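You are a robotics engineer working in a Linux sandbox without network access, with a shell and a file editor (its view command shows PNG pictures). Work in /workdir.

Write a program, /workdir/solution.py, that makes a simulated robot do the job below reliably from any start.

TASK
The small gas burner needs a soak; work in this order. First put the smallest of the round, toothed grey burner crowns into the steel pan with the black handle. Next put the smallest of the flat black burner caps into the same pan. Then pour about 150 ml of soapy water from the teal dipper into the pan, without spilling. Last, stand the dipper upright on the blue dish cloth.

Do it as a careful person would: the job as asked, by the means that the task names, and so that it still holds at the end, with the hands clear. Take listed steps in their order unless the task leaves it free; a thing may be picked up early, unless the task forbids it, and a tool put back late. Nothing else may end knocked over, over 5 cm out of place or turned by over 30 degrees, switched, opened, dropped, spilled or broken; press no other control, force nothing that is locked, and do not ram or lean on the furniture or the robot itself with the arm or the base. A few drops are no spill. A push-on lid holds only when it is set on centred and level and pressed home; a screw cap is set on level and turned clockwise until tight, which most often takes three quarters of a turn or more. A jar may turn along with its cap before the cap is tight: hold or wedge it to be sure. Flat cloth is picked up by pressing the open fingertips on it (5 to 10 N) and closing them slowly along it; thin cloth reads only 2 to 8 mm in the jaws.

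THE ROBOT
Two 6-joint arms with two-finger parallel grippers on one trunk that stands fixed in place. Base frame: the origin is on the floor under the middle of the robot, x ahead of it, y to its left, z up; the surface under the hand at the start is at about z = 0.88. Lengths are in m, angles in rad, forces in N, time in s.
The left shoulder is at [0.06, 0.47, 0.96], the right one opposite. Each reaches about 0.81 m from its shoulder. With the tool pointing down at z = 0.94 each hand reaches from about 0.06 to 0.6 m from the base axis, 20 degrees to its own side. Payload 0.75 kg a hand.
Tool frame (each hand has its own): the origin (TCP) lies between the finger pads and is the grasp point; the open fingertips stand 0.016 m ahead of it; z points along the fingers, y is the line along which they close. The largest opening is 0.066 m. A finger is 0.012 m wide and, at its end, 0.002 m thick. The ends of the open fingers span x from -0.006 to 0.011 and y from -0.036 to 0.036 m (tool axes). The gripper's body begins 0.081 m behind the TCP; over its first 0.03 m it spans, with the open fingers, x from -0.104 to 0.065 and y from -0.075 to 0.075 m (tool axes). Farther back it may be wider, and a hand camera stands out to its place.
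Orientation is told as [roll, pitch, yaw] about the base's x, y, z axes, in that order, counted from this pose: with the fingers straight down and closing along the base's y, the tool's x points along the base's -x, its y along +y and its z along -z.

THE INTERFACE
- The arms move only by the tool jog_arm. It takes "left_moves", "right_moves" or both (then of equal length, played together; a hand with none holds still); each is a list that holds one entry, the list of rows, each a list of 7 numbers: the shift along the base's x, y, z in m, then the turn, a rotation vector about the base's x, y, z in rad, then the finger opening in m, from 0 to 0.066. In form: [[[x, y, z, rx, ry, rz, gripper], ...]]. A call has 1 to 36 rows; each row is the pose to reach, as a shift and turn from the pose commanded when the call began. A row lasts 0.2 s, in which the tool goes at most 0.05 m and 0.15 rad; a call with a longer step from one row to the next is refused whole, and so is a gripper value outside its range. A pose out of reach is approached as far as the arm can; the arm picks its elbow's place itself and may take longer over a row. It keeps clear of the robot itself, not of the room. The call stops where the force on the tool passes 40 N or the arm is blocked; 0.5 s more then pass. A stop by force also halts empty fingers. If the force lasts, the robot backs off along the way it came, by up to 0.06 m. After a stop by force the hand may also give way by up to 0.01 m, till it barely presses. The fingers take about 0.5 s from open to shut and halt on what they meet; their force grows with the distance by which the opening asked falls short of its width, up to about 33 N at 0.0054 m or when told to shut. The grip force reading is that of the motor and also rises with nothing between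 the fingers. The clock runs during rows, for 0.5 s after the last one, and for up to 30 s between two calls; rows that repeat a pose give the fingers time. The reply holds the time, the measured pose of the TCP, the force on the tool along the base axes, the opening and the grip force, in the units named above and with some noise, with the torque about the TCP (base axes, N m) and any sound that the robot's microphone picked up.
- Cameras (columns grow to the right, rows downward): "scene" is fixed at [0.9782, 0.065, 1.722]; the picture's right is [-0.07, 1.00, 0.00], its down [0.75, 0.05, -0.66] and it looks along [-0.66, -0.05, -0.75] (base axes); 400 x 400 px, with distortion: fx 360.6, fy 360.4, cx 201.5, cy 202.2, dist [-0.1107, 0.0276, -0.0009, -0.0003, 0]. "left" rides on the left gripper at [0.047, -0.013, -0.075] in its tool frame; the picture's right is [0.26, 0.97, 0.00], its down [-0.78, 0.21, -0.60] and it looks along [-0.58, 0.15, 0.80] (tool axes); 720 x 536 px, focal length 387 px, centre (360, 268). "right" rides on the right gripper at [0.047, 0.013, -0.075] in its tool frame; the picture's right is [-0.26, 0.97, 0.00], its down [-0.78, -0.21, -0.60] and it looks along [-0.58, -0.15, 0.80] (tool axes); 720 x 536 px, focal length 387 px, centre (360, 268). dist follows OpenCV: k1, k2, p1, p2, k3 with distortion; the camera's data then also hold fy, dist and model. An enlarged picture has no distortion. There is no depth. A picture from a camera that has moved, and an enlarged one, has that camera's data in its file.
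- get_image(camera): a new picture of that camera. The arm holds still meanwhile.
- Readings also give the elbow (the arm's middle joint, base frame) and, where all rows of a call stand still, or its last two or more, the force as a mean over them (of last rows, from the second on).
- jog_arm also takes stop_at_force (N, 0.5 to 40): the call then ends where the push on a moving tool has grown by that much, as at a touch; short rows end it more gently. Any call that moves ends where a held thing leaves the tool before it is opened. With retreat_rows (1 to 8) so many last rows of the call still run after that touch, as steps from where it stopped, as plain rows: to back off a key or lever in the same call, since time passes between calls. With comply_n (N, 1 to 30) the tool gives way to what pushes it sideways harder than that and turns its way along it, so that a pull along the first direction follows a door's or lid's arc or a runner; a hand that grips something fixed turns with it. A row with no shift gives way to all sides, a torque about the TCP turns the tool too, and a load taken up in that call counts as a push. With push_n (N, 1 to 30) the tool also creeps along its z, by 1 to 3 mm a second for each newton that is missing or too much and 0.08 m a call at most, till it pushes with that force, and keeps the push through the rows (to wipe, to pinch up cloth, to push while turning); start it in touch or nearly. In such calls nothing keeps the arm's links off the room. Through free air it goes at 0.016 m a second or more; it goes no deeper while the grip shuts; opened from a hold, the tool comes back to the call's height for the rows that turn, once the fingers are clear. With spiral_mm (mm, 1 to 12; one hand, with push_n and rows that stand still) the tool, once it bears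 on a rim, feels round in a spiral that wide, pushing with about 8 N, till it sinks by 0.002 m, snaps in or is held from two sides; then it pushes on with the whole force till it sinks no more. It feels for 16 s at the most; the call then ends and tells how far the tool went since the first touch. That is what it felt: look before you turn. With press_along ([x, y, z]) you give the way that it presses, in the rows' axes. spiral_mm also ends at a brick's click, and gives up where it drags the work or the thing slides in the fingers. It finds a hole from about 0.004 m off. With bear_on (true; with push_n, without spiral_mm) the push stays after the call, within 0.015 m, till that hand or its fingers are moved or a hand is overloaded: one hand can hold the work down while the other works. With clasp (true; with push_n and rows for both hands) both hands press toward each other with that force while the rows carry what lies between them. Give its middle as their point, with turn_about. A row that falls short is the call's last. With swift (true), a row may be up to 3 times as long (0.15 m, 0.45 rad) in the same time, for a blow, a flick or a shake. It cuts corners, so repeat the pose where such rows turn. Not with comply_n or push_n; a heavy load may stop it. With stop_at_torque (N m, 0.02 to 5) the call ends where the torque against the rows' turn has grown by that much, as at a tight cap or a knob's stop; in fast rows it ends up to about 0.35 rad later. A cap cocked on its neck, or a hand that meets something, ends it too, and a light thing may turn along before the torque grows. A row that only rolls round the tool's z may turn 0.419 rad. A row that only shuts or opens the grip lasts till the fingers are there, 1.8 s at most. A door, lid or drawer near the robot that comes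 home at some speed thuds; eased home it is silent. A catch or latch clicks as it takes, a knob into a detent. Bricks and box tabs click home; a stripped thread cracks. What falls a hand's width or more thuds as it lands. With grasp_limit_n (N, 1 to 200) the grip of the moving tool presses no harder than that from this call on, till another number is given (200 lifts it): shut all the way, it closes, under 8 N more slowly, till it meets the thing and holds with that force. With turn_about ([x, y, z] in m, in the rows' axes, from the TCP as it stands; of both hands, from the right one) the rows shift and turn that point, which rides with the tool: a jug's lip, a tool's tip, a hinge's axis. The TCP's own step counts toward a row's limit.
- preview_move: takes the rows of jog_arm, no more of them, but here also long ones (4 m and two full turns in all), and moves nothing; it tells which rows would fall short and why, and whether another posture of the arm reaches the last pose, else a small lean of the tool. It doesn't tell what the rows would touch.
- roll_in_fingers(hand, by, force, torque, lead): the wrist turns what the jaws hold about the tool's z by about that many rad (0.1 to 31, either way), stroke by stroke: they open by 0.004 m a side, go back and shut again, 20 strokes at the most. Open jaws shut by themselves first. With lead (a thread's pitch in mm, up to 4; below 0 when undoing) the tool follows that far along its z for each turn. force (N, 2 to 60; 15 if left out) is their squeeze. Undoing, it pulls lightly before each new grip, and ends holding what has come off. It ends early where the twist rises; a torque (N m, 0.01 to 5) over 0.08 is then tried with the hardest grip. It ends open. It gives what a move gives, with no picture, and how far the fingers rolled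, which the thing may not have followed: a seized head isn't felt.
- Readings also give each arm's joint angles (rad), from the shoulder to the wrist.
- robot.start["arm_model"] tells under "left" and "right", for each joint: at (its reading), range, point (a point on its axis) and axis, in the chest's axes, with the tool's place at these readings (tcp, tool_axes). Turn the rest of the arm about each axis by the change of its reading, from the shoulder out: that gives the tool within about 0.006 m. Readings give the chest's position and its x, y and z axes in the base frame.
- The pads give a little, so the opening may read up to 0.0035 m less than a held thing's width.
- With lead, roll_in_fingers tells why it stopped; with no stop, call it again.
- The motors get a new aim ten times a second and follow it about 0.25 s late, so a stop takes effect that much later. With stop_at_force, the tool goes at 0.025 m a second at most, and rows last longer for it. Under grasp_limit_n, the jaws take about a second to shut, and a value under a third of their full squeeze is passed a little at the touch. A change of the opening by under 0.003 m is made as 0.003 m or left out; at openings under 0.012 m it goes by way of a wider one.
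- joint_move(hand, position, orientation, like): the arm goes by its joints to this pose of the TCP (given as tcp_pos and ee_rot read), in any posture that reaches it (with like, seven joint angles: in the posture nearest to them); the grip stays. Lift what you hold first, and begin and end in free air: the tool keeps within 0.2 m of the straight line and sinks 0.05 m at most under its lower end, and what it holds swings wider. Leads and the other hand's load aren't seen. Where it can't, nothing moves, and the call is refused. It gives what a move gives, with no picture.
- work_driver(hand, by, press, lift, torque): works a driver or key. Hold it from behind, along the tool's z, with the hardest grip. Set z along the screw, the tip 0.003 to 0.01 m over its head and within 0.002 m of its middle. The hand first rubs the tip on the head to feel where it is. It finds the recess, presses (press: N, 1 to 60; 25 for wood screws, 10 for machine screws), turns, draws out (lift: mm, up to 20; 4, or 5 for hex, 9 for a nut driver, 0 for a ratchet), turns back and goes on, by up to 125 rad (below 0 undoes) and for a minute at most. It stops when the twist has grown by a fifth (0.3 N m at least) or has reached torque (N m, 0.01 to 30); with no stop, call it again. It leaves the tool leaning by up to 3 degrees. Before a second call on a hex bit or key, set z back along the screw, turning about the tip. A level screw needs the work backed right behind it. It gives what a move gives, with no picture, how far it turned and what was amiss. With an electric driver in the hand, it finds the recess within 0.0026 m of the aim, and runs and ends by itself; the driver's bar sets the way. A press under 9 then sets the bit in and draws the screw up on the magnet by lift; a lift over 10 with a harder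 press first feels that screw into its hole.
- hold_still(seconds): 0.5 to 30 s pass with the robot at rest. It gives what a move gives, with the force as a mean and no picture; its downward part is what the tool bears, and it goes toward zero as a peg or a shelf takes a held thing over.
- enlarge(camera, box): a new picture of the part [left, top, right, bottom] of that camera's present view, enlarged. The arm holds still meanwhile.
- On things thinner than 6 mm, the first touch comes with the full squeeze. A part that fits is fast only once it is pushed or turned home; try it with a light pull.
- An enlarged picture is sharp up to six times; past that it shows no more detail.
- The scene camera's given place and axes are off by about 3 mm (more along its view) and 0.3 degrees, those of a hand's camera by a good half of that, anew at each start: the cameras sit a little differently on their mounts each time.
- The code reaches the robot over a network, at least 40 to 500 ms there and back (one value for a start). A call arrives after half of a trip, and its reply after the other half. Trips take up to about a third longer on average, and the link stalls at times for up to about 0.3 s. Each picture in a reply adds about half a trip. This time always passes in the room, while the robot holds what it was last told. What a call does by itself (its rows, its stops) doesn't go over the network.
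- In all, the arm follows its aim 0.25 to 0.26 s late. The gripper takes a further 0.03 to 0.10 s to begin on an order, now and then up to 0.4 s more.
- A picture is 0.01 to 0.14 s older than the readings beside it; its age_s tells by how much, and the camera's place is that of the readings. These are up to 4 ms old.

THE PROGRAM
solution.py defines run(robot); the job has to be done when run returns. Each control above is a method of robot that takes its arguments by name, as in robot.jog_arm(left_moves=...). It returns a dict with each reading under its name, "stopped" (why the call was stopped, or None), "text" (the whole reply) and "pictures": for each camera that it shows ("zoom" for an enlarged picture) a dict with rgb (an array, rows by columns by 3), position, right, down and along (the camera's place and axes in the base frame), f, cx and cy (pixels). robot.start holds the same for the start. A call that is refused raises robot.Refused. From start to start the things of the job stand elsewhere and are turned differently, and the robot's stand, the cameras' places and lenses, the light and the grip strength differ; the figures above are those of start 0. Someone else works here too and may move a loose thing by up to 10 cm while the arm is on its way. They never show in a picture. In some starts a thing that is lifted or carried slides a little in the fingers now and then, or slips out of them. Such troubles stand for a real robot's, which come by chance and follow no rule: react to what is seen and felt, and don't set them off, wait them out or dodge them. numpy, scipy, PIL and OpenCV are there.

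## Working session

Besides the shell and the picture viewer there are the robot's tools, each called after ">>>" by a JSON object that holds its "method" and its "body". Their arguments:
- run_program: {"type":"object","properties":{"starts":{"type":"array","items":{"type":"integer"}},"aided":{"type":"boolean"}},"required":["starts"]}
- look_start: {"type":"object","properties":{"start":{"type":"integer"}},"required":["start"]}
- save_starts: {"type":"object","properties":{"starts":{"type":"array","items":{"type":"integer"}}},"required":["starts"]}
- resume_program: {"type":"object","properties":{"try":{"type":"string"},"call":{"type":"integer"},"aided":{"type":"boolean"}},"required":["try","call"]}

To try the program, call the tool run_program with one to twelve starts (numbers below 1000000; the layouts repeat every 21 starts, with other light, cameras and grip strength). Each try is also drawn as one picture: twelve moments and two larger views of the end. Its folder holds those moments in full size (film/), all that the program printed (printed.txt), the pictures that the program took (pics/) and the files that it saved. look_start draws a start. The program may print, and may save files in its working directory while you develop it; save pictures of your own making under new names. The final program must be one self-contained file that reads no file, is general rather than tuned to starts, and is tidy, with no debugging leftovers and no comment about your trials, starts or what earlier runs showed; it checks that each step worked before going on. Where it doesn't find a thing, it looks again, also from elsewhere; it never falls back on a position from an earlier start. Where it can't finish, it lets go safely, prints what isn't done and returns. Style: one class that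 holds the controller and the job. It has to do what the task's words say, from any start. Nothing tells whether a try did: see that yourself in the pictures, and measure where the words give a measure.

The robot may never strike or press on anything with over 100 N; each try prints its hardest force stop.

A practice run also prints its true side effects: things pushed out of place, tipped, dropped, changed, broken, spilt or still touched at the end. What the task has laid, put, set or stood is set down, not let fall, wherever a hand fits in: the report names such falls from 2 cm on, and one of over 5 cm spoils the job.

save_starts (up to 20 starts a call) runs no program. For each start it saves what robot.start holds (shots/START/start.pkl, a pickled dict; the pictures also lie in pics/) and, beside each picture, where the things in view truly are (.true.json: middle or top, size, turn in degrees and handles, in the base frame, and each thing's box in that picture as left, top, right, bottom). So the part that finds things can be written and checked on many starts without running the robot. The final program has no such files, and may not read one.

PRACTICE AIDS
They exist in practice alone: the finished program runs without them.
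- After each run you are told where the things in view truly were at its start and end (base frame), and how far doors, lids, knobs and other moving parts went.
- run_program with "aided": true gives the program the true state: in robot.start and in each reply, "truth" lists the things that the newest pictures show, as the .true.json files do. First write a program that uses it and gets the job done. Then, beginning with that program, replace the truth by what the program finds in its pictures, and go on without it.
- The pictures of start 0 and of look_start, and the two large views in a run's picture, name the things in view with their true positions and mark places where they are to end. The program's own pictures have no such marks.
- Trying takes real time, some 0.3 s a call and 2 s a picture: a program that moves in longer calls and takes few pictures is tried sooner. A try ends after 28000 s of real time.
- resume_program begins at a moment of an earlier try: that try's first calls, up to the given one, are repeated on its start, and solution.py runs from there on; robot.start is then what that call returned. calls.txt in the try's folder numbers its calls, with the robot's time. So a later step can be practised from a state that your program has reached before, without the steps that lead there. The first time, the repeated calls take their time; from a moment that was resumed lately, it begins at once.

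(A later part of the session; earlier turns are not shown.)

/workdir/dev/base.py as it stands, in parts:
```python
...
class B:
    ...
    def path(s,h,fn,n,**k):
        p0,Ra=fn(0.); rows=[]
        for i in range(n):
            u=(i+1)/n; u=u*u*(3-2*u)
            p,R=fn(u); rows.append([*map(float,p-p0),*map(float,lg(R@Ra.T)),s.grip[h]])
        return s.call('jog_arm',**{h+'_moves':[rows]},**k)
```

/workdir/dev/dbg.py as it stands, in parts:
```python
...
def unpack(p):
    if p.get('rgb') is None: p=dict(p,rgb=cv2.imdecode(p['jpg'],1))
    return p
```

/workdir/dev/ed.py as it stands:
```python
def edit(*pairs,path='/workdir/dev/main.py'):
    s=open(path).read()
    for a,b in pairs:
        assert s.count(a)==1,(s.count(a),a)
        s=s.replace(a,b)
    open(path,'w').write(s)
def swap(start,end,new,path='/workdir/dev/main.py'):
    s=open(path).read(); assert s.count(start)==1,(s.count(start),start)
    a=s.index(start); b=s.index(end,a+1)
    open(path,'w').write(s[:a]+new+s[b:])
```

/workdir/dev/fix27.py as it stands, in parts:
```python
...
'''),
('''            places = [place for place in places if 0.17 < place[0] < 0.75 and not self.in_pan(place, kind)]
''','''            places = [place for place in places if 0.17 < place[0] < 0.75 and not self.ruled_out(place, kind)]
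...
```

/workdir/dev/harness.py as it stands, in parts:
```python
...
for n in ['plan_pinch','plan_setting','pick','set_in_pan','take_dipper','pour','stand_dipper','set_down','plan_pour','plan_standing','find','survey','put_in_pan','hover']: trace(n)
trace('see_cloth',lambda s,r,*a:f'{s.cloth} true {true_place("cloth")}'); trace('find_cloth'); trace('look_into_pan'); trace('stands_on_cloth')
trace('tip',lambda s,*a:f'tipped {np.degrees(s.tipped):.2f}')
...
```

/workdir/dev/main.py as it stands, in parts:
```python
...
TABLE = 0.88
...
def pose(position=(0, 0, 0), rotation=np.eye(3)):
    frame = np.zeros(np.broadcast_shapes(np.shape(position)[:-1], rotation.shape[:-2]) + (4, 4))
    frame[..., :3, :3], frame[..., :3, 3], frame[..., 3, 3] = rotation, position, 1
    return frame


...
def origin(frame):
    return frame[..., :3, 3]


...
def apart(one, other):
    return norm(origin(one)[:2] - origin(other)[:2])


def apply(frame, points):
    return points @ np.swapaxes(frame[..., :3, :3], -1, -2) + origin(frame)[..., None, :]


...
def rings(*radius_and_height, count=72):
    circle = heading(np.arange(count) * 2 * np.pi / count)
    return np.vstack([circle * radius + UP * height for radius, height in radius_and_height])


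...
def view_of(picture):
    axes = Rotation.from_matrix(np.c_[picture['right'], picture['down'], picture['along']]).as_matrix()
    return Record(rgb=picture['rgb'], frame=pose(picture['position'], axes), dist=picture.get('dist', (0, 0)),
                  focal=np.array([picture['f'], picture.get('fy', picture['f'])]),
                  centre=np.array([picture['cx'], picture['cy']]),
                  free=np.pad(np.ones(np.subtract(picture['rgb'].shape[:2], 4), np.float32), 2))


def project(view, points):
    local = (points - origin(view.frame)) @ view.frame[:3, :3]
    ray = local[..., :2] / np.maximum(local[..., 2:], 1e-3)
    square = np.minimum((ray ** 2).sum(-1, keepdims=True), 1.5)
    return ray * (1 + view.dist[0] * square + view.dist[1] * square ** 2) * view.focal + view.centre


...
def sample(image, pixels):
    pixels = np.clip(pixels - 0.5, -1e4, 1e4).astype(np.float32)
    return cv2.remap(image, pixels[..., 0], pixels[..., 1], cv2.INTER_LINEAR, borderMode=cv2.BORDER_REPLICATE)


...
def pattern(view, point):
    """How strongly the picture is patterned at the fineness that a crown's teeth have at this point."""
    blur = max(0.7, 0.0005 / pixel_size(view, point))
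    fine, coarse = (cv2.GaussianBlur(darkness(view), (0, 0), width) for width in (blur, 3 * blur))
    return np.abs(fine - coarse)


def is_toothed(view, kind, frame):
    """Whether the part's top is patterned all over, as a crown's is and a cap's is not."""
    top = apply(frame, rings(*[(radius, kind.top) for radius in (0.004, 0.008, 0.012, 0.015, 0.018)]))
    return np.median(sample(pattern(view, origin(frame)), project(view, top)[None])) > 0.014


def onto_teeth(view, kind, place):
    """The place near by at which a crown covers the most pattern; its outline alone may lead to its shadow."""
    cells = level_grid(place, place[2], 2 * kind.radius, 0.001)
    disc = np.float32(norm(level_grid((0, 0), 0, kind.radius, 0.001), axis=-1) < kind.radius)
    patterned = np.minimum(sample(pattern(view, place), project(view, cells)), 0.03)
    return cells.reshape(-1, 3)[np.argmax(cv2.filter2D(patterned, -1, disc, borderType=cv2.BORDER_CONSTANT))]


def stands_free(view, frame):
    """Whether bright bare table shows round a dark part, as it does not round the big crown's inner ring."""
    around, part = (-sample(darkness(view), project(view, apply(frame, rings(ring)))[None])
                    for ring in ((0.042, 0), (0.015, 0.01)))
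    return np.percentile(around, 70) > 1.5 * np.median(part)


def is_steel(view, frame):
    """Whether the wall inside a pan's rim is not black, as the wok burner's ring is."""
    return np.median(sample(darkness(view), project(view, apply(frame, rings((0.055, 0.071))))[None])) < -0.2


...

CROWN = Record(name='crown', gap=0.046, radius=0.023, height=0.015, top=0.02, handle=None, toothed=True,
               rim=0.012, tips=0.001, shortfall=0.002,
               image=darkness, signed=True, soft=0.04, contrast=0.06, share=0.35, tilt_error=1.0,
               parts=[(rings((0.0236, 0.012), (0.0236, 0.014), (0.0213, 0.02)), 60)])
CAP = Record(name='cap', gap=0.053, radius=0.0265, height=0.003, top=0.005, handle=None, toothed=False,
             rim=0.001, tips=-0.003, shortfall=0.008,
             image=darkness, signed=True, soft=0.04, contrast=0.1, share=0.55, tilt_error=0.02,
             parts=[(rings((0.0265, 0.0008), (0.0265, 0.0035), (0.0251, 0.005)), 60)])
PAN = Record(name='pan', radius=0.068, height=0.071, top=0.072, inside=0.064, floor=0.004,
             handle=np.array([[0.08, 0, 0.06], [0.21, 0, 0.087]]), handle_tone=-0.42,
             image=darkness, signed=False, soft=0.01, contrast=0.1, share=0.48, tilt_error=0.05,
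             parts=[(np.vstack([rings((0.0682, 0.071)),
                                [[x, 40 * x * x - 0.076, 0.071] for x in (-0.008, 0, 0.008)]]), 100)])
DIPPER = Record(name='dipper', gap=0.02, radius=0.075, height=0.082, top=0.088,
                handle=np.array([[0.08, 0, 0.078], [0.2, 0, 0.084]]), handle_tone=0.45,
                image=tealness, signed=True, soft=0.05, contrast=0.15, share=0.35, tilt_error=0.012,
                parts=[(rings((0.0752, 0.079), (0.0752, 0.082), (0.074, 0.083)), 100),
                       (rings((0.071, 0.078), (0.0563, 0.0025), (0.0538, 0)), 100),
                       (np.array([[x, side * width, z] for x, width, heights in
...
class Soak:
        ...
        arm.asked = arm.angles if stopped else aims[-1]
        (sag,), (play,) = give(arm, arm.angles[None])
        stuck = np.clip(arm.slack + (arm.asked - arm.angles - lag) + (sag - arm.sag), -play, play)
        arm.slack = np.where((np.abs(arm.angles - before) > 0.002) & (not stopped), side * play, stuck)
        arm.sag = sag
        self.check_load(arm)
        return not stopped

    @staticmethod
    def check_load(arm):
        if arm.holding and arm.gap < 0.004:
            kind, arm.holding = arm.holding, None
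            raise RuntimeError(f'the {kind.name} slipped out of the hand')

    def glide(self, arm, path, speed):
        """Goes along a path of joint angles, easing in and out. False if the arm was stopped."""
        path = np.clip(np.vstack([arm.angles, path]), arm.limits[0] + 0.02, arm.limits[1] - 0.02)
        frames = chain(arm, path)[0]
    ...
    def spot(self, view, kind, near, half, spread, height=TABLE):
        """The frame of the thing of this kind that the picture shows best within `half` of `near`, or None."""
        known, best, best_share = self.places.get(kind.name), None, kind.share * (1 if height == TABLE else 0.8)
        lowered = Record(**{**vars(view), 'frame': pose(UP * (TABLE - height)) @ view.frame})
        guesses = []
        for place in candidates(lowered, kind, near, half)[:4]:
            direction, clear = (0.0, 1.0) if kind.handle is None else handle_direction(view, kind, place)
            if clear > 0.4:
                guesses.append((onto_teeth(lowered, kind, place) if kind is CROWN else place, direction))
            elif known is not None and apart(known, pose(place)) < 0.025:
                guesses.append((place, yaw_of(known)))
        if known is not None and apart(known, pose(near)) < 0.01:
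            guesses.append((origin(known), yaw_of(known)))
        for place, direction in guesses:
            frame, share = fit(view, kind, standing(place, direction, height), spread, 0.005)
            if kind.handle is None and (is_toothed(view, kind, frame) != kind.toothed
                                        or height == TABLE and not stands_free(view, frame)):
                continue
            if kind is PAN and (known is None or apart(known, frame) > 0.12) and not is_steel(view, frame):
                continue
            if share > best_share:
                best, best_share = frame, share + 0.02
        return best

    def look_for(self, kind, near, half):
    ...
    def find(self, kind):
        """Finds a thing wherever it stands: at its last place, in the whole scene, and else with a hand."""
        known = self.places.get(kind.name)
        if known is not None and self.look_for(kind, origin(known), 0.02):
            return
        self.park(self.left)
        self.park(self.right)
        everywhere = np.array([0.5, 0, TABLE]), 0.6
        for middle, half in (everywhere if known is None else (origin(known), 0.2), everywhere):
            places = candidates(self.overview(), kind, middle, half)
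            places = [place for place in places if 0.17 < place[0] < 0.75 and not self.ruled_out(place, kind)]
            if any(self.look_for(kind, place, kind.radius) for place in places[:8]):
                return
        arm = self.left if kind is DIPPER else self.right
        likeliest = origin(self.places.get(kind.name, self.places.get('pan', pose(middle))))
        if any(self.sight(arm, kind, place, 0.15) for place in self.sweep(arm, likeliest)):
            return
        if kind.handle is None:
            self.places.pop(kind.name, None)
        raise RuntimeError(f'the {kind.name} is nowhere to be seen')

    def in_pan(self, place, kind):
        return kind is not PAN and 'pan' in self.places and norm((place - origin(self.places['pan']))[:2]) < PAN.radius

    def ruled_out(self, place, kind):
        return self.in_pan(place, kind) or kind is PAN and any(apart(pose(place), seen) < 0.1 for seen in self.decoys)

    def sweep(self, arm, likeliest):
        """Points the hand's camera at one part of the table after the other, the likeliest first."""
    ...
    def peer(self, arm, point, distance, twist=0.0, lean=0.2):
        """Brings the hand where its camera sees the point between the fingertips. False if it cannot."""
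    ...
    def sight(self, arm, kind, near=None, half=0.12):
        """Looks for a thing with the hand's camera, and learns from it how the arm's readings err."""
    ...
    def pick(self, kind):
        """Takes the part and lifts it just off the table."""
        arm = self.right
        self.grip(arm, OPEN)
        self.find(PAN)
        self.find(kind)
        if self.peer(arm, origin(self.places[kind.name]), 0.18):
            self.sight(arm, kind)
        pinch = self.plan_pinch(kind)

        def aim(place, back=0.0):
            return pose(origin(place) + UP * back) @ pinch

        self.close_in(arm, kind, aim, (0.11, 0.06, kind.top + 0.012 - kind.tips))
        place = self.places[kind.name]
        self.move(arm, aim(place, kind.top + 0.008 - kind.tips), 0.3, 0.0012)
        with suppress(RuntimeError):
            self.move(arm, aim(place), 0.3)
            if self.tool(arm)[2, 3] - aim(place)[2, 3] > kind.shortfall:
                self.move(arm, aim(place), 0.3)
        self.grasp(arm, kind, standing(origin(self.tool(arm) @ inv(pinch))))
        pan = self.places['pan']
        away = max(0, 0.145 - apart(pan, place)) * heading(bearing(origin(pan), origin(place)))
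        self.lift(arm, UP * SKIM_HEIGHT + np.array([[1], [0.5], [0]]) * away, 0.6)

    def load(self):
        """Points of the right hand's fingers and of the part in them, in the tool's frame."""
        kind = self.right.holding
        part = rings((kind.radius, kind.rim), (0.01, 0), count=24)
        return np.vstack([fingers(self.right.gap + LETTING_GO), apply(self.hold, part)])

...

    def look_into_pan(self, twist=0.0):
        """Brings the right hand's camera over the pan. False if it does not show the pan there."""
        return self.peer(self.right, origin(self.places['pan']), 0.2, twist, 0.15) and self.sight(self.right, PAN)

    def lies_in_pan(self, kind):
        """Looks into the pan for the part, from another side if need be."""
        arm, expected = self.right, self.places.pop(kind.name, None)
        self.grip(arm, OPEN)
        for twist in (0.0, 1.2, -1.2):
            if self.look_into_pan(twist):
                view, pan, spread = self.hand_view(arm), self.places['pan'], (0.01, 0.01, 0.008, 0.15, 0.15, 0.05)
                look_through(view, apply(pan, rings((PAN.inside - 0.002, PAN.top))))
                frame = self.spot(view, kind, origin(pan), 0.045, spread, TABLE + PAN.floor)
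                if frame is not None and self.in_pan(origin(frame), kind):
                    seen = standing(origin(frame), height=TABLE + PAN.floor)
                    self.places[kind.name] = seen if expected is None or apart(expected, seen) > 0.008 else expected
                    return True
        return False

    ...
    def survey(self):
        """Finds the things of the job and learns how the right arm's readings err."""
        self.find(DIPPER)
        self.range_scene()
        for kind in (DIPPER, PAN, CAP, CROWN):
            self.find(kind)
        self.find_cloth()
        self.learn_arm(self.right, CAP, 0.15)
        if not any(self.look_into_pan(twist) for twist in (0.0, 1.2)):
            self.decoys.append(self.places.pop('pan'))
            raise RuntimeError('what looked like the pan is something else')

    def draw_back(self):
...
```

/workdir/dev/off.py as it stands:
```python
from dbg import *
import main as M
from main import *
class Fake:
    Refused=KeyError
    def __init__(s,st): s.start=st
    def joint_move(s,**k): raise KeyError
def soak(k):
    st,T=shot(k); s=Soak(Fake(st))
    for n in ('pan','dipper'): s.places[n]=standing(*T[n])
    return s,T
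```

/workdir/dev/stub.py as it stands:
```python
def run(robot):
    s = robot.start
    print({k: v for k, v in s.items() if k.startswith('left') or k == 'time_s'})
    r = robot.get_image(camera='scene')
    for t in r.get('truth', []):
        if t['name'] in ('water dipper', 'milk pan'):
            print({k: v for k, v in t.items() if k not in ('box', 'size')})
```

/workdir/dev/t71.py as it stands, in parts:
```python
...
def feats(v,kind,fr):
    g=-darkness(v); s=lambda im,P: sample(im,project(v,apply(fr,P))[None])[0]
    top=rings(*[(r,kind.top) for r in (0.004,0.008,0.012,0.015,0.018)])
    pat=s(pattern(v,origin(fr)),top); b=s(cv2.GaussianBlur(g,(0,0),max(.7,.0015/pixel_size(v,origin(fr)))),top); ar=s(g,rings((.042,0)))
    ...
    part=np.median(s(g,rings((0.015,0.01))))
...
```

```bash
cd /workdir/dev; cat > t72.py <<'E'
from t71 import *
def one(d):
    k=int(d.split('start')[1]); s,T=soak(k%21); L=pickle.load(open(d+'/log.pkl','rb')); out=[]; best={}
    for F in pickle.load(open(d+'/fits.pkl','rb')):
        if F[1]=='crown' and F[5]>.25: best.setdefault(F[0],[]).append(F)
    for n,Fs in best.items():
        cam,pic=list(L[n][2]['pictures'].items())[0]
        v=view_of(unpack(pic))
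        for F in Fs:
            v.frame=F[2]; fr=F[4]; f=feats(v,CROWN,fr)
            inpan=norm((origin(fr)-T['pan'][0])[:2])<.06
            out.append((d[-12:],n,cam,'pan' if inpan else 'T' if norm((origin(fr)-T['crown'][0])[:2])<.02 else 'F',origin(fr),F[5],f))
    return out
if __name__=='__main__':
    D=[d for d in sorted(glob.glob('/workdir/runs/*_*')) if os.path.exists(d+'/fits.pkl') and 29<=int(d.split('/')[-1][:3])<=49]
    with Pool(2) as p: R=sum(p.map(one,D),[])
    pickle.dump(R,open('/tmp/crf.pkl','wb'))
    keys=list(R[0][6])
    print(keys)
    for cam in ('zoom','right'):
        for lab in ('T','pan','F'):
            A=np.array([[o[5]]+[o[6][k] for k in keys] for o in R if o[2]==cam and o[3]==lab and o[6]['pat']>.014])
            if len(A): print(cam,lab,len(A)); print(np.percentile(A,[0,1,5,50,95,100],axis=0).round(3))
E
python t72.py
```

```text
['pat', 'pat25', 'sect', 'b90', 'b10', 'free', 'f30', 'patar']
zoom T 215
[[ 0.283  0.019  0.003  0.001  0.28   0.016  2.012  0.387  0.001]
 [ 0.439  0.024  0.004  0.003  0.289  0.021  2.063  0.97   0.001]
 [ 0.5    0.036  0.019  0.021  0.301  0.098  2.173  1.474  0.002]
 [ 0.667  0.047  0.026  0.035  0.509  0.177  2.549  2.345  0.004]
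 [ 0.85   0.057  0.032  0.044  0.55   0.252  4.133  3.078  0.006]
 [ 0.883  0.064  0.036  0.051  0.566  0.302 11.918  8.347  0.008]]
zoom F 30
[[0.283 0.017 0.007 0.007 0.308 0.147 1.772 0.754 0.003]
 [0.283 0.021 0.009 0.007 0.308 0.151 1.84  0.937 0.003]
 [0.283 0.033 0.012 0.008 0.312 0.16  2.048 1.503 0.003]
 [0.633 0.048 0.028 0.03  0.476 0.179 2.958 2.077 0.005]
 [0.783 0.057 0.03  0.039 0.805 0.294 4.477 4.146 0.006]
 [0.833 0.059 0.031 0.041 0.956 0.313 7.158 6.467 0.01 ]]
right T 404
[[0.283 0.026 0.013 0.01  0.325 0.084 2.056 1.575 0.002]
 [0.717 0.028 0.014 0.017 0.341 0.102 2.399 2.143 0.002]
 [0.867 0.03  0.015 0.019 0.386 0.135 2.639 2.264 0.002]
 [0.95  0.036 0.019 0.027 0.483 0.185 3.368 2.884 0.003]
 [1.    0.045 0.025 0.035 0.549 0.251 4.562 4.084 0.005]
 [1.    0.055 0.032 0.038 0.738 0.279 6.424 5.862 0.008]]
right pan 66
[[0.583 0.035 0.02  0.023 0.455 0.147 1.577 1.033 0.002]
 [0.616 0.036 0.02  0.023 0.457 0.153 1.811 1.26  0.002]
 [0.683 0.037 0.021 0.025 0.466 0.162 2.218 1.555 0.002]
 [0.783 0.047 0.028 0.034 0.532 0.204 2.551 1.963 0.004]
 [0.917 0.056 0.032 0.044 0.655 0.247 2.9   2.256 0.006]
 [0.967 0.059 0.034 0.047 0.745 0.254 3.159 2.391 0.008]]
right F 55
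[[0.267 0.018 0.003 0.001 0.355 0.08  1.466 0.628 0.002]
 [0.303 0.018 0.004 0.002 0.355 0.095 1.595 0.666 0.002]
 [0.353 0.024 0.01  0.01  0.355 0.121 1.837 0.928 0.002]
 [0.967 0.036 0.018 0.027 0.517 0.208 3.028 2.656 0.003]
 [1.    0.043 0.024 0.035 0.655 0.305 4.623 3.53  0.007]
 [1.    0.043 0.025 0.036 0.951 0.401 6.391 3.795 0.015]]
```

```bash
cd /workdir/dev; cat > t73.py <<'E'
from t71 import *
R=pickle.load(open('/tmp/crf.pkl','rb'))
best={}
for o in R:
    if o[6]['pat']>.014 and o[6]['free']>1.5 and o[5]>best.get(o[:2],(0,)*6)[5]: best[o[:2]]=o
B=sorted(best.values(),key=lambda o:o[6]['sect'])
print(len(B))
for o in B[:25]: print(o[0],o[1],o[2],o[3],o[4].round(2),f'{o[5]:.2f}',' '.join(f'{k} {x:.3f}' for k,x in o[6].items()))
print()
for o in sorted(B,key=lambda o:o[5])[:16]: print(o[0],o[1],o[2],o[3],o[4].round(2),f'{o[5]:.2f}',' '.join(f'{k} {x:.3f}' for k,x in o[6].items()))
E
python t73.py
```

```text
457
036_start143 65 right F [ 0.43 -0.21  0.88] 0.64 pat 0.019 pat25 0.003 sect 0.001 b90 0.450 b10 0.138 free 4.515 f30 3.567 patar 0.002
036_start152 33 right F [ 0.29 -0.02  0.88] 0.42 pat 0.034 pat25 0.007 sect 0.002 b90 0.501 b10 0.080 free 6.391 f30 0.698 patar 0.002
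029_start105 27 zoom T [ 0.31 -0.31  0.88] 0.56 pat 0.019 pat25 0.004 sect 0.003 b90 0.469 b10 0.119 free 2.560 f30 0.946 patar 0.004
049_start168 30 zoom T [ 0.32 -0.3   0.88] 0.65 pat 0.028 pat25 0.011 sect 0.005 b90 0.289 b10 0.019 free 11.918 f30 8.347 patar 0.006
032_start120 39 zoom F [ 0.4  -0.06  0.88] 0.40 pat 0.032 pat25 0.013 sect 0.007 b90 0.800 b10 0.301 free 2.096 f30 1.649 patar 0.005
035_start136 17 zoom F [ 0.62 -0.13  0.88] 0.28 pat 0.017 pat25 0.007 sect 0.009 b90 0.646 b10 0.163 free 7.158 f30 6.467 patar 0.006
030_start112 34 right T [ 0.26 -0.1   0.88] 0.95 pat 0.026 pat25 0.013 sect 0.014 b90 0.325 b10 0.084 free 4.929 f30 4.491 patar 0.004
030_start119 33 right T [ 0.27 -0.1   0.88] 0.98 pat 0.034 pat25 0.016 sect 0.017 b90 0.433 b10 0.143 free 4.210 f30 3.745 patar 0.005
030_start120 35 right T [ 0.31 -0.1   0.88] 0.97 pat 0.031 pat25 0.015 sect 0.017 b90 0.378 b10 0.128 free 3.856 f30 3.570 patar 0.003
030_start121 32 right T [ 0.46 -0.21  0.88] 0.93 pat 0.031 pat25 0.017 sect 0.018 b90 0.497 b10 0.217 free 3.294 f30 2.753 patar 0.003
029_start102 27 zoom T [ 0.36 -0.23  0.88] 0.65 pat 0.032 pat25 0.018 sect 0.018 b90 0.369 b10 0.108 free 3.797 f30 2.911 patar 0.003
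029_start107 34 right T [ 0.28 -0.22  0.88] 0.95 pat 0.028 pat25 0.015 sect 0.018 b90 0.339 b10 0.103 free 6.424 f30 5.862 patar 0.004
030_start119 35 right T [ 0.27 -0.1   0.88] 0.95 pat 0.028 pat25 0.014 sect 0.019 b90 0.385 b10 0.116 free 4.216 f30 3.857 patar 0.005
/032_start48 35 right T [ 0.35 -0.08  0.88] 0.92 pat 0.033 pat25 0.018 sect 0.019 b90 0.447 b10 0.173 free 3.103 f30 2.495 patar 0.002
029_start102 15 zoom T [ 0.36 -0.23  0.88] 0.67 pat 0.035 pat25 0.020 sect 0.019 b90 0.427 b10 0.163 free 3.142 f30 2.545 patar 0.003
035_start133 46 right F [ 0.3  -0.13  0.88] 0.97 pat 0.033 pat25 0.016 sect 0.019 b90 0.362 b10 0.109 free 3.993 f30 3.795 patar 0.004
035_start140 36 right T [ 0.27 -0.1   0.88] 0.95 pat 0.030 pat25 0.015 sect 0.019 b90 0.365 b10 0.094 free 5.257 f30 4.874 patar 0.005
036_start144 31 right T [ 0.36 -0.24  0.88] 1.00 pat 0.029 pat25 0.016 sect 0.019 b90 0.467 b10 0.195 free 3.967 f30 3.521 patar 0.006
035_start136 38 right T [ 0.32 -0.12  0.88] 0.93 pat 0.030 pat25 0.016 sect 0.019 b90 0.472 b10 0.186 free 2.913 f30 2.544 patar 0.003
036_start144 35 right T [ 0.36 -0.24  0.88] 0.93 pat 0.032 pat25 0.015 sect 0.019 b90 0.417 b10 0.166 free 3.797 f30 3.235 patar 0.004
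035_start136 36 right T [ 0.32 -0.12  0.88] 0.95 pat 0.032 pat25 0.017 sect 0.020 b90 0.488 b10 0.212 free 2.850 f30 2.655 patar 0.003
032_start111 35 right T [ 0.34 -0.09  0.88] 0.92 pat 0.034 pat25 0.018 sect 0.020 b90 0.450 b10 0.164 free 3.246 f30 2.551 patar 0.003
030_start115 35 right T [ 0.31 -0.12  0.88] 0.92 pat 0.034 pat25 0.017 sect 0.020 b90 0.476 b10 0.184 free 2.813 f30 2.404 patar 0.003
030_start123 35 right T [ 0.36 -0.24  0.88] 0.95 pat 0.031 pat25 0.015 sect 0.020 b90 0.417 b10 0.164 free 4.692 f30 3.893 patar 0.003
029_start102 30 right T [ 0.36 -0.23  0.88] 1.00 pat 0.028 pat25 0.016 sect 0.020 b90 0.458 b10 0.203 free 3.686 f30 3.215 patar 0.005

035_start136 17 zoom F [ 0.62 -0.13  0.88] 0.28 pat 0.017 pat25 0.007 sect 0.009 b90 0.646 b10 0.163 free 7.158 f30 6.467 patar 0.006
032_start120 39 zoom F [ 0.4  -0.06  0.88] 0.40 pat 0.032 pat25 0.013 sect 0.007 b90 0.800 b10 0.301 free 2.096 f30 1.649 patar 0.005
036_start152 33 right F [ 0.29 -0.02  0.88] 0.42 pat 0.034 pat25 0.007 sect 0.002 b90 0.501 b10 0.080 free 6.391 f30 0.698 patar 0.002
038_start171 16 zoom T [ 0.27 -0.13  0.88] 0.52 pat 0.054 pat25 0.033 sect 0.038 b90 0.519 b10 0.249 free 2.371 f30 2.216 patar 0.004
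029_start107 27 zoom T [ 0.29 -0.22  0.88] 0.53 pat 0.045 pat25 0.022 sect 0.022 b90 0.546 b10 0.201 free 2.300 f30 1.889 patar 0.007
030_start121 39 zoom F [ 0.43 -0.24  0.88] 0.55 pat 0.049 pat25 0.028 sect 0.032 b90 0.433 b10 0.183 free 2.845 f30 2.238 patar 0.004
/032_start55 15 zoom T [ 0.35 -0.26  0.88] 0.55 pat 0.051 pat25 0.030 sect 0.032 b90 0.501 b10 0.166 free 2.673 f30 2.565 patar 0.004
/032_start55 27 zoom T [ 0.35 -0.26  0.88] 0.55 pat 0.049 pat25 0.030 sect 0.035 b90 0.478 b10 0.135 free 2.716 f30 2.338 patar 0.004
029_start105 27 zoom T [ 0.31 -0.31  0.88] 0.56 pat 0.019 pat25 0.004 sect 0.003 b90 0.469 b10 0.119 free 2.560 f30 0.946 patar 0.004
038_start171 28 zoom F [ 0.29 -0.13  0.88] 0.56 pat 0.051 pat25 0.025 sect 0.032 b90 0.542 b10 0.286 free 1.772 f30 0.754 patar 0.010
038_start171 37 zoom T [ 0.27 -0.13  0.88] 0.57 pat 0.051 pat25 0.028 sect 0.033 b90 0.527 b10 0.194 free 2.462 f30 2.284 patar 0.004
035_start138 16 zoom T [ 0.3  -0.32  0.88] 0.57 pat 0.057 pat25 0.030 sect 0.034 b90 0.306 b10 0.134 free 5.393 f30 3.105 patar 0.004
035_start138 28 zoom T [ 0.3  -0.32  0.88] 0.57 pat 0.057 pat25 0.028 sect 0.038 b90 0.280 b10 0.111 free 7.168 f30 3.416 patar 0.006
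030_start118 27 zoom T [ 0.35 -0.28  0.88] 0.57 pat 0.055 pat25 0.030 sect 0.040 b90 0.515 b10 0.157 free 2.549 f30 2.268 patar 0.005
035_start130 27 zoom F [ 0.48 -0.19  0.88] 0.58 pat 0.043 pat25 0.022 sect 0.027 b90 0.482 b10 0.229 free 4.803 f30 4.466 patar 0.006
035_start136 30 zoom T [ 0.32 -0.12  0.88] 0.58 pat 0.047 pat25 0.029 sect 0.032 b90 0.548 b10 0.226 free 2.184 f30 1.349 patar 0.006
```

```bash
cd /workdir/runs; for r in 029 030 035 036 037 045 047 049 050; do for d in ${r}_*; do grep -h "Trying\|Gave" $d/printed.txt | grep -i "slip\|slid" | sed "s/^/$d /" ; done; done | cut -c1-120; cat 050_start233/calls.txt | sed -n 85,112p
```

```text
029_start101 Trying again: the dipper slipped out of the hand.
029_start109 Trying again: the cap slipped out of the hand.
029_start111 Trying again: the cap slipped out of the hand.
030_start115 Trying again: the cap slipped out of the hand.
030_start115 Trying again: the dipper slipped out of the hand.
030_start120 Trying again: the cap slipped out of the hand.
030_start120 Trying again: the dipper slipped out of the hand.
030_start120 Trying again: the dipper slipped out of the hand.
035_start132 Trying again: the cap slipped out of the hand.
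035_start134 Trying again: the cap slipped out of the hand.
035_start136 Trying again: the cap slipped out of the hand.
035_start139 Trying again: the cap slipped out of the hand.
035_start140 Trying again: the dipper slid in the hand.
036_start143 Trying again: the crown slipped out of the hand.
036_start148 Trying again: the cap slipped out of the hand.
037_start160 Trying again: the cap slipped out of the hand.
037_start164 Trying again: the crown slipped out of the hand.
037_start164 Trying again: the cap slipped out of the hand.
037_start169 Trying again: the dipper slid in the hand.
037_start171 Trying again: the cap slipped out of the hand.
037_start171 Trying again: the cap slipped out of the hand.
045_start200 Trying again: the cap slipped out of the hand.
045_start204 Trying again: the cap slipped out of the hand.
045_start207 Trying again: the cap has slid to its rounded edge.
045_start207 Trying again: the cap slipped out of the hand.
045_start208 Trying again: the cap slipped out of the hand.
045_start208 Trying again: the cap slipped out of the hand.
047_start215 Trying again: the cap slipped out of the hand.
047_start215 Trying again: the cap slipped out of the hand.
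047_start216 Trying again: the cap slipped out of the hand.
047_start216 Trying again: the dipper slipped out of the hand.
047_start219 Trying again: the cap slipped out of the hand.
049_start109 Trying again: the cap slipped out of the hand.
050_start224 Trying again: the dipper slid in the hand.
050_start233 Trying again: the cap slipped out of the hand.
85 170.8 s get_image
86 172.8 s jog_arm
87 174.3 s jog_arm
88 175.8 s jog_arm
89 177.6 s jog_arm
90 179.5 s jog_arm
91 181.4 s jog_arm
92 187.8 s jog_arm
93 193.3 s jog_arm
94 193.4 s enlarge
95 196.6 s jog_arm
96 202.9 s jog_arm
97 209.2 s jog_arm
98 211.2 s jog_arm
99 217.1 s jog_arm
100 217.3 s get_image
101 217.8 s get_image
102 223.9 s jog_arm
103 225.6 s jog_arm
104 225.7 s enlarge
105 226.1 s enlarge
106 230.4 s jog_arm
107 230.6 s get_image
108 235.9 s jog_arm
109 236.1 s get_image
110 241.4 s jog_arm
111 246.4 s jog_arm
112 246.6 s get_image
```

```bash
cd /workdir/dev; ls -lt --time-style=+%H:%M | head -50 | awk '{print $6,$7}' | tr '\n' ' '; echo; ls ../runs | cut -d_ -f1 | uniq -c | tr '\n' ' '; echo; diff <(sed -n '/crown and cap ---\|-- crown and cap/,/-- the dipper/p' main_regrip.py) <(sed -n '/-- crown and cap/,/-- the dipper/p' main_036.py) | head -120
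```

```text
  04:00 t73.py 03:59 t72.py 03:59 t71.py 03:58 main_050.py 03:58 exp9.py 03:57 t70.py 03:21 main.py 03:21 fix28.py 03:20 t69.py 03:20 sim.py 03:20 harness.py 03:20 fix27.py 03:20 main_047.py 03:16 t68.py 03:16 t67.py 02:35 fix26.py 02:35 main_045.py 02:33 t66.py 02:32 t65.py 02:13 exp8.py 02:12 ends2.py 01:40 exp7.py 01:40 fix25.py 01:40 t64.py 01:37 fix24.py 01:23 fix23.py 01:22 t63.py 01:22 t62.py 01:21 t61.py 01:21 fix22.py 01:21 t60.py 01:03 stub.py 01:03 pics.py 00:12 main_036.py 23:53 t58.py 23:52 t57.py 23:52 t56.py 23:50 t55.py 23:49 inpan.py 23:49 raw.py 23:48 crop.py 23:08 exp_pour.py 23:00 t54.py 22:59 t53.py 22:58 main_v8.py 22:32 fix21.py 22:30 t52.py 22:30 fix20.py 22:30 main_v7.py 
      1 003       1 004       1 005       1 006       2 007       3 008       1 009      12 010       2 011       2 012       3 013       1 014       4 015       2 016       6 017       6 018       8 019       8 020       4 021       6 022       4 023       6 024       1 025      12 026       4 027       1 028      12 029      12 030       1 031       8 032       1 033       1 034      12 035      12 036      12 037       5 038       1 039       1 040       1 041       1 042       1 043       6 044      12 045       5 046      12 047       6 049      12 050      12 051 
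14c14
<         score = 30 * np.minimum(room, 0.03) + 3 * np.minimum(reach, 0.2) - np.abs(np.abs(pitches) - kind.pitch)
---
>         score = 30 * np.minimum(room, 0.03) + 3 * np.minimum(reach, 0.2) - np.abs(np.abs(pitches) - PINCH_PITCH)
28c28
<             if not seen or apart(place, self.places[kind.name]) > 0.015:
---
>             if not seen or self.has_left(kind, place, 0.015):
54,58d53
<     def lift(self, arm, shifts, speed, within=None):
<         """Shifts the hand by the first of the shifts that the arm makes with ease."""
<         lifted = pose(shifts) @ self.tool(arm)
<         self.move(arm, lifted[np.argmax(np.minimum(margin(arm, solve(arm, lifted)), 0.08))], speed, within)
< 
81c76
<         tight = self.room_for_load(pose(heights * UP)[:, None] @ frames) < 0.02
---
>         tight = self.room_for_load(pose(heights * UP)[:, None] @ frames) < 0.017
87,123d81
<     def plan_propping(self):
<         """The tool's frames before and at the place where the cap in the hand stands on its edge against the pan's
<         outer wall, or None if the hand cannot bring it there."""
<         arm, pan = self.right, origin(self.places['pan'])
<         pitch = np.arcsin(self.hold[0, 2]) - PROPPED_TILT
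<         tilted = pose(rotation=turn([0, pitch, 0]) @ TOOL_DOWN)
<         cap = apply(tilted @ self.hold, CAP.parts[0][0])
<         tilted[:3, 3] = -PAN.outside - 0.002 - cap[:, 0].max(), 0, -cap[:, 2].min()
<         sides = np.arange(-8, 9) * 0.2
<         around = pose(np.r_[pan[:2], TABLE], turn((bearing(arm.points[1], pan) + sides[:, None]) * UP))
<         frames = np.stack([around @ pose((-0.045, 0, SKIM_HEIGHT)) @ tilted, around @ tilted], 1)
<         reach = margin(arm, solve(arm, frames)).reshape(-1, 2).min(1)
<         room = self.clearance(apply(frames, PALM)).min(1)
<         good = (reach > 0.08) & (room > 0.01) & (pitch > -0.85)
<         score = 5 * np.minimum(reach, 0.3) + 30 * np.minimum(room, 0.025) - 0.2 * np.abs(sides)
<         score -= 5 * norm(origin(frames[:, 0]) - origin(self.tool(arm)), axis=1)
<         return frames[np.argmax(np.where(good, score, -np.inf))] if good.any() else None
< 
<     def take_deeper(self):
<         """A flat cap comes off the table by the very fingertips. To hold it safely over the pan's rim,
<         the hand props it against the pan and takes it anew."""
<         arm, frames = self.right, self.plan_propping()
<         if frames is None:
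<             return
<         before, propped = frames
<         taken, place = arm.taken, propped @ self.hold
<         self.follow(arm, self.low_way(before)[0], 1.4)
<         self.check_place(PAN, 0.006)
<         self.move(arm, pose(0.2 * (origin(before) - origin(propped))) @ propped, 0.4, 0.002)
<         self.move(arm, propped, 0.3, 0.002)
<         self.places['cap'] = standing(origin(place))
<         self.grip(arm, arm.gap + LETTING_GO)
<         self.move(arm, pose(DEEPER * 0.55 * (propped[:3, 2] - UP)) @ propped, 0.3, 0.003)
<         self.grasp(arm, CAP, place)
<         arm.taken = taken
<         self.move(arm, before, 0.6)
< 
157c115
<         path, low = self.low_way(pose(0.7 * to_middle + UP * 0.03) @ setting)
---
>         path, low = self.low_way(pose(0.7 * to_middle + UP * 0.02) @ setting)
161c119
<         self.move(arm, pose(UP * 0.02) @ setting, 0.5, 0.002)
---
>         self.move(arm, pose(UP * 0.015) @ setting, 0.5, 0.002)
184,185c142,143
<                 spread = (0.01, 0.01, 0.008, 0.15, 0.15, 0.05)
<                 frame = self.spot(self.hand_view(arm), kind, origin(self.places['pan']), 0.045, spread, TABLE + PAN.floor)
---
>                 pan, spread = origin(self.places['pan']), (0.01, 0.01, 0.008, 0.15, 0.15, 0.05)
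>                 frame = self.spot(self.hand_view(arm), kind, pan, 0.045, spread, TABLE + PAN.floor)
187c145,146
<                     self.places[kind.name] = frame if expected is None or apart(expected, frame) > 0.025 else expected
---
>                     seen = standing(origin(frame), height=TABLE + PAN.floor)
>                     self.places[kind.name] = seen if expected is None or apart(expected, seen) > 0.008 else expected
196,197d154
<             if kind is CAP:
<                 self.take_deeper()
```

```bash
cd /workdir/dev; cat slide.py | head -40; echo ------; cat caphold.py | head -30; echo -----; cat exp8.py | head -50; for d in ../runs/04[0-4]_*; do echo $d $(cat $d/printed.txt | tr '\n' ' ' | cut -c1-160); done
```

```text
from off import *
import sys,glob
for d in sorted(sum([glob.glob(f'/workdir/runs/{p}*') for p in sys.argv[1:]],[])):
    L=pickle.load(open(d+'/log.pkl','rb'))
    for part,arm,lo,hi in (('small burner crown','right',.04,.048),('small burner cap','right',.0521,.0532),('water dipper','left',.012,.025)):
        rows=[];t0=None
        for n,(name,k,o) in enumerate(L):
            T={t['name']:t for t in o.get('truth',[])}
            if name=='jog_arm' and part in T and lo<o[arm+'_finger_gap']<hi and o[arm+'_grip_force']>10:
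                R=Rotation.from_euler('xyz',o[arm+'_ee_rot']).as_matrix()@TOOL_DOWN
                c=np.array(T[part]['handles'][0] if arm=='left' else T[part]['centre'])
                rows.append((c-o[arm+'_tcp_pos'])@R*1000)
        if rows: print(d[-11:],part[-5:],' '.join(f'{r[2]:.0f}' for r in rows), '| x',' '.join(f'{r[0]:.0f}' for r in rows[::(3 if arm=="left" else 1)]))
------
from off import *
import re,sys
ims=[]
for r in sys.argv[1:]:
    L=pickle.load(open(f'/workdir/runs/{r}/log.pkl','rb'))
    gap=0; t0=None
    for n,(name,k,o) in enumerate(L):
        g=o.get('right_finger_gap',gap)
        if g is not None and abs(g-0.0526)<0.0008 and o.get('right_grip_force',0)>10 and t0 is None: t0=o['time_s']; force=o['right_grip_force']
        gap=g
        if name=='get_image' and k['camera']=='right' and t0 and abs(gap-0.0526)<0.001:
            im=unpack(o['pictures']['right'])['rgb'][40:340,190:530].copy(); im=(255*(im/255.)**0.5).astype(np.uint8); label(im,f'{r[4:]}:{n} {force}N'); ims.append(im)
tile(ims,5,w=340)
-----

def experiment(s):
    s.find(DIPPER); s.range_scene(); s.find(DIPPER); s.find(PAN)
    s.take_dipper()
    d=s.dipper(); az=wrap(yaw_of(d)-np.pi/2)
    s.places['pan']=standing(origin(d)+0.08*heading(az),0.0)
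    s.check_place=lambda *a:None; s.find=lambda *a:None; s.plan_pour=lambda:az
    s.bring(between(d,s.pouring(az,0)[0],8),0.4)
    s.pour()
    print('gauge: full',round(s.full),'poured',round(s.poured))
../runs/040_start164 {'time_s': 420.6, 'left_tcp_pos': [0.3167, -0.0285, 1.0361], 'left_ee_rot': [0.016, -0.554, -1.016], 'left_force': [-8.3, 16.5, -11.4], 'left_mean force': [-8.9
../runs/041_start164 {'time_s': 390.1, 'left_tcp_pos': [0.3819, 0.1719, 0.9659], 'left_ee_rot': [-0.028, -0.44, 2.007], 'left_force': [2.8, -1.9, -13.1], 'left_torque': [-0.9, -0.44
../runs/042_start164 {'time_s': 413.4, 'left_tcp_pos': [0.2703, 0.1282, 0.9702], 'left_ee_rot': [0.026, -0.559, -1.021], 'left_force': [-5.7, 12.7, -6.4], 'left_torque': [0.65, 0.42
../runs/043_start167 {'time_s': 274.9, 'left_tcp_pos': [0.42, 0.1536, 0.9793], 'left_ee_rot': [0.001, -0.539, 1.55], 'left_force': [7.4, -8.1, -5.3], 'left_torque': [-0.26, -0.05, -
../runs/044_start169 160.2128913546133
../runs/044_start174 139.57655217887657
../runs/044_start181 139.68487203261913
../runs/044_start185 163.19681681569722
../runs/044_start186 139.20687889330605
../runs/044_start188 140.36553190336798
```

```bash
cd /workdir/dev; python slide.py 026 027 032 038 049 | grep -v ipper | cut -c1-130 | head -70
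```

```text
026_start55 crown 10 10 10 10 10 10 9 | x 3 3 -5 -1 -0 -1 0
026_start55 r cap 15 16 15 15 15 13 12 12 15 17 16 16 16 | x -1 -1 4 -2 -2 2 3 -2 0 0 -1 -0 -0
026_start58 crown 10 10 10 9 9 9 9 9 9 | x -2 -2 -0 1 1 1 2 1 1
026_start58 r cap 16 16 17 16 15 15 15 16 | x -3 -3 1 3 -0 0 0 0
026_start59 crown 8 8 8 8 8 8 10 10 10 | x -1 -1 -1 -0 1 2 -3 -2 -3
026_start59 r cap 15 15 15 14 11 11 12 12 11 12 | x 1 1 1 -2 -3 -3 -4 -4 -4 -3
026_start60 crown 8 7 6 5 2 3 2 | x 1 -3 -2 -7 -6 -7 -6
026_start60 r cap 14 13 13 13 | x 1 1 -5 -3
026_start61 crown 14 14 14 12 11 12 | x -1 -2 3 3 4 4
026_start61 r cap 19 19 20 19 13 14 14 | x -3 -3 -4 -2 1 1 1
026_start62 crown 10 10 10 11 15 15 15 | x -1 -1 -8 -0 -1 -2 -1
026_start62 r cap 23 22 23 22 19 19 19 | x -9 -9 7 -2 -0 -0 -0
026_start63 crown 13 12 12 12 12 12 12 12 12 | x 0 -0 5 8 14 14 14 13 13
026_start63 r cap 18 18 18 17 | x -1 -1 -6 -1
026_start64 crown 6 6 5 4 4 5 4 5 4 | x 2 1 -2 -3 -3 -3 -3 -2 -3
026_start64 r cap 10 9 10 10 12 12 12 12 | x -1 -1 -3 -2 -4 -4 -4 -3
026_start65 crown 7 7 6 5 5 4 5 | x 0 0 -5 -2 -1 -1 -1
026_start65 r cap 14 13 14 13 11 11 11 11 11 12 11 11 11 11 11 10 11 | x 1 1 -3 -2 0 0 -1 1 0 -0 -0 -1 -0 -0 -1 -0 -0
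026_start66 crown 8 9 8 8 8 7 | x -2 -3 0 -2 -1 -2
026_start66 r cap 14 15 15 14 14 13 13 13 | x -2 -3 -3 -1 -2 -2 -2 -1
026_start67 crown 12 11 12 13 12 17 17 17 17 | x -1 -1 -2 1 1 2 2 2 2
026_start67 r cap 13 13 15 15 14 14 15 15 15 15 14 14 14 14 | x -1 -2 -1 -2 -3 -2 -2 -2 -2 -3 -2 -3 -3 -2
026_start68 crown 3 3 1 1 3 3 3 3 | x 2 2 -0 3 3 2 3 3
026_start68 r cap 14 14 14 15 15 15 15 15 16 16 | x -0 -2 -2 -3 -1 -2 -1 -1 -1 -1
027_start58 crown 11 11 10 11 9 10 9 10 10 | x -2 -3 -0 1 1 1 1 1 1
027_start58 r cap 16 16 19 20 19 20 19 14 15 15 17 17 17 18 17 15 14 14 15 15 14 15 18 18 19 17 17 17 17 16 15 15 18 17 18 17 17 1
027_start62 crown 10 10 10 12 15 15 15 | x -1 -1 -8 -1 -1 -1 -2
027_start62 r cap 24 25 27 31 32 31 31 24 24 25 24 26 31 31 31 30 | x -9 -10 9 11 10 9 9 -8 -9 -10 -11 9 11 9 9 8
027_start63 crown 11 11 12 9 11 11 10 | x -2 -3 3 5 9 9 8
027_start63 r cap 19 21 20 14 13 15 15 15 | x -3 -3 -2 -5 -5 -4 -3 -4
027_start67 crown 9 9 9 11 11 11 11 | x -2 -2 -1 1 0 0 1
027_start67 r cap 14 14 13 14 14 | x -1 -3 -2 -2 -2
9_start1007 crown 12 13 13 14 17 17 17 | x -1 -2 -6 -2 -2 -3 -2
9_start1007 r cap 21 22 22 23 23 23 | x -9 -11 -11 -9 -8 -8
49_start106 crown 6 6 5 6 6 6 6 | x 3 4 -2 -1 -0 -1 -0
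49_start106 r cap 11 11 10 10 10 9 | x 2 2 1 0 0 1
49_start109 crown 9 11 16 17 17 17 17 16 16 16 | x 1 3 6 6 7 7 6 6 6 6
49_start109 r cap 15 15 15 14 | x -1 -1 -1 -1
49_start168 crown 10 9 10 8 7 8 7 7 8 | x -2 -2 4 6 9 8 9 9 8
49_start168 r cap 17 16 16 16 15 15 15 | x -6 -5 3 5 6 7 6
49_start212 crown 11 11 11 10 9 9 9 9 | x -1 -1 -6 -2 -2 -2 -2 -2
49_start212 r cap 14 13 13 13 11 12 12 | x 0 0 -3 -2 -2 -1 -2
49_start216 crown 4 3 4 2 3 2 2 | x -5 -5 3 3 1 3 2
49_start216 r cap 15 14 12 9 9 9 9 10 10 9 | x 0 1 3 6 5 5 5 5 5 5
```

```bash
cd /workdir/dev; cat > fix29.py <<'E'
from ed import *
swap('def is_toothed(', 'def onto_teeth(', '''def top_matches(view, kind, frame):
    """Whether a part's top is patterned on every side that shows, for a crown, or mostly plain, for a cap."""
    top = apply(frame, rings(*[(radius, kind.top) for radius in (0.004, 0.008, 0.012, 0.015, 0.018)]))
    pixels = project(view, top).reshape(5, 8, 9, 2).swapaxes(0, 1).reshape(8, -1, 2)
    sectors, shows = sample(pattern(view, origin(frame)), pixels), sample(view.free, pixels).min(1) > 0.99
    if np.median(sectors) < 0.014:
        return kind is CAP
    return kind is CROWN and np.all(np.median(sectors, 1)[shows] > 0.011)


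''')
edit((", handle=None, toothed=True,\n               rim=0.012,", ", handle=None,\n               rim=0.012,"),
     (", handle=None, toothed=False,\n", ", handle=None,\n"),
     ("contrast=0.06, share=0.35,", "contrast=0.06, share=0.3,"),
     ("""            if kind.handle is None and (is_toothed(view, kind, frame) != kind.toothed
                                        or height == TABLE and not stands_free(view, frame)):
                continue
            if kind is PAN and (known is None or apart(known, frame) > 0.12) and not is_steel(view, frame):
                continue
            if share > best_share:
                best, best_share = frame, share + 0.02
        return best
""", """            if share > best_share and self.passes_for(view, kind, frame, height == TABLE):
                best, best_share = frame, share + 0.02
        return best

    def passes_for(self, view, kind, frame, on_table):
        \"\"\"Whether what has the outline of a thing of this kind also has its looks, and is not ruled out.\"\"\"
        if any(other is kind and apart(frame, place) < 1.5 * kind.radius for other, place in self.decoys):
            return False
        if kind is PAN:
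            return 'pan' in self.places and apart(self.places['pan'], frame) < 0.12 or is_steel(view, frame)
        return kind is DIPPER or top_matches(view, kind, frame) and (not on_table or stands_free(view, frame))
"""),
     ("and not self.ruled_out(place, kind)]", "and not self.in_pan(place, kind)]"),
     ("""    def ruled_out(self, place, kind):
        return self.in_pan(place, kind) or kind is PAN and any(apart(pose(place), seen) < 0.1 for seen in self.decoys)

""", ""),
     ("""            self.places.pop(kind.name, None)
        raise RuntimeError(f'the {kind.name} is nowhere""", """            self.places.pop(kind.name, None)
        self.decoys.clear()
        raise RuntimeError(f'the {kind.name} is nowhere"""),
     ("""        if self.peer(arm, origin(self.places[kind.name]), 0.18):
            self.sight(arm, kind)
""", "        self.confirm(kind)\n"),
     ("""    def look_into_pan(self, twist=0.0):
        \"\"\"Brings the right hand's camera over the pan. False if it does not show the pan there.\"\"\"
        return self.peer(self.right, origin(self.places['pan']), 0.2, twist, 0.15) and self.sight(self.right, PAN)

""", ""),
     ("if self.look_into_pan(twist):", "if self.look_down(PAN, twist):"),
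     ("""        if not any(self.look_into_pan(twist) for twist in (0.0, 1.2)):
            self.decoys.append(self.places.pop('pan'))
            raise RuntimeError('what looked like the pan is something else')
""", "        self.confirm(PAN)\n"),
     ("""    @staticmethod
    def calibrate(arm):""", """    def look_down(self, kind, twist):
        \"\"\"Brings the right hand's camera over a thing. False if it does not show the thing there.\"\"\"
        arm = self.right
        return self.peer(arm, origin(self.places[kind.name]), 0.2, twist, 0.15) and self.sight(arm, kind)

    def confirm(self, kind):
        \"\"\"Rules out the place of a thing unless the right hand sees it there too.\"\"\"
        if not any(self.look_down(kind, twist) for twist in (0.0, 1.2)):
            self.decoys.append((kind, self.places.pop(kind.name)))
            raise RuntimeError(f'the hand does not see the {kind.name} where it was thought to be')

    @staticmethod
    def calibrate(arm):"""))
E
python fix29.py; sed -i "s/trace('look_into_pan')/trace('look_down'); trace('confirm')/" harness.py; awk 'length>120' main.py; grep -n "toothed\|look_into_pan\|ruled_out" main.py sim.py stub.py
cat > t74.py <<'E'
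from t68 import *
SP=(0.01,0.01,1e-6,1e-6,1e-6,0.05)
def one(d):
    k=int(d.split('start')[1]); s,T=soak(k%21); L=pickle.load(open(d+'/log.pkl','rb')); out=[]
    for n,_,p,*_ in [F for F in pickle.load(open(d+'/fits.pkl','rb')) if F[1]=='cand']:
        v=view_of(unpack(L[n][2]['pictures']['zoom']))
        for kind in (CROWN,CAP):
            fr=s.spot(v,kind,p,kind.radius,SP)
            if fr is not None: out.append((kind.name,n,round(norm((origin(fr)-T[kind.name][0])[:2]),3)))
    return k,out
if __name__=='__main__':
    with Pool(2) as p:
        for r in p.map(one,sorted(glob.glob('/workdir/runs/051_*'))): print(r[0],[(a,b,float(c)) for a,b,c in r[1]])
    s,T=soak(234%21)
    for f in sorted(glob.glob('/workdir/runs/050_start234/pics/*_[zr]*.png')):
        v=load(f); a=v.frame[:3,2]; px=(np.array(v.rgb.shape[1::-1])/2-v.centre)/v.focal; a=v.frame[:3,:3]@np.r_[px,1]
        c=origin(v.frame)+a*(TABLE-v.frame[2,3])/a[2]
        for kind in (CROWN,CAP):
            fr=s.spot(v,kind,c,.05 if 'zoom' in f else .15,SP if 'zoom' in f else (.01,.01,.015,.02,.02,.05))
            if fr is not None: print(f[-13:],kind.name,origin(fr).round(2))
E
python t74.py
```

```text
108 [('cap', 6, 0.005), ('crown', 8, 0.01)]
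119 [('cap', 6, 0.007), ('crown', 8, 0.004)]
134 [('cap', 7, 0.007), ('crown', 8, 0.007)]
136 [('cap', 6, 0.002), ('crown', 8, 0.002)]
140 [('cap', 6, 0.004), ('crown', 8, 0.004)]
150 [('cap', 6, 0.006), ('crown', 8, 0.005)]
203 [('cap', 6, 0.0), ('crown', 8, 0.006)]
212 [('cap', 6, 0.005), ('crown', 7, 0.006)]
216 [('cap', 6, 0.005), ('crown', 7, 0.005)]
224 [('cap', 6, 0.002), ('crown', 8, 0.006)]
228 [('cap', 6, 0.017), ('crown', 7, 0.017), ('crown', 10, 0.017)]
234 [('cap', 6, 0.005), ('crown', 8, 0.008)]
000_right.png cap [ 0.39 -0.28  0.88]
/014_zoom.png cap [ 0.4  -0.27  0.88]
/016_zoom.png cap [ 0.4  -0.27  0.88]
/017_zoom.png crown [ 0.66 -0.23  0.88]
020_right.png crown [ 0.65 -0.27  0.88]
020_right.png cap [ 0.39 -0.27  0.88]
023_right.png cap [ 0.39 -0.27  0.88]
028_right.png cap [ 0.39 -0.27  0.88]
/042_zoom.png crown [ 0.77 -0.21  0.88]
/044_zoom.png crown [ 0.67 -0.22  0.88]
047_right.png crown [ 0.74 -0.21  0.88]
053_right.png crown [ 0.76 -0.21  0.88]
/060_zoom.png crown [ 0.77 -0.19  0.88]
/068_zoom.png crown [ 0.72 -0.25  0.88]
071_right.png crown [ 0.77 -0.32  0.89]
/076_zoom.png crown [ 0.77 -0.21  0.88]
/079_zoom.png crown [ 0.76 -0.19  0.88]
/087_zoom.png crown [ 0.77 -0.19  0.88]
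090_right.png crown [ 0.77 -0.21  0.88]
/095_zoom.png crown [ 0.77 -0.19  0.88]
/102_zoom.png crown [ 0.77 -0.21  0.88]
/104_zoom.png crown [ 0.67 -0.22  0.88]
106_right.png crown [ 0.74 -0.21  0.88]
111_right.png crown [ 0.76 -0.21  0.88]
/117_zoom.png crown [ 0.78 -0.19  0.88]
/124_zoom.png crown [ 0.77 -0.21  0.88]
127_right.png crown [ 0.85 -0.41  0.89]
```

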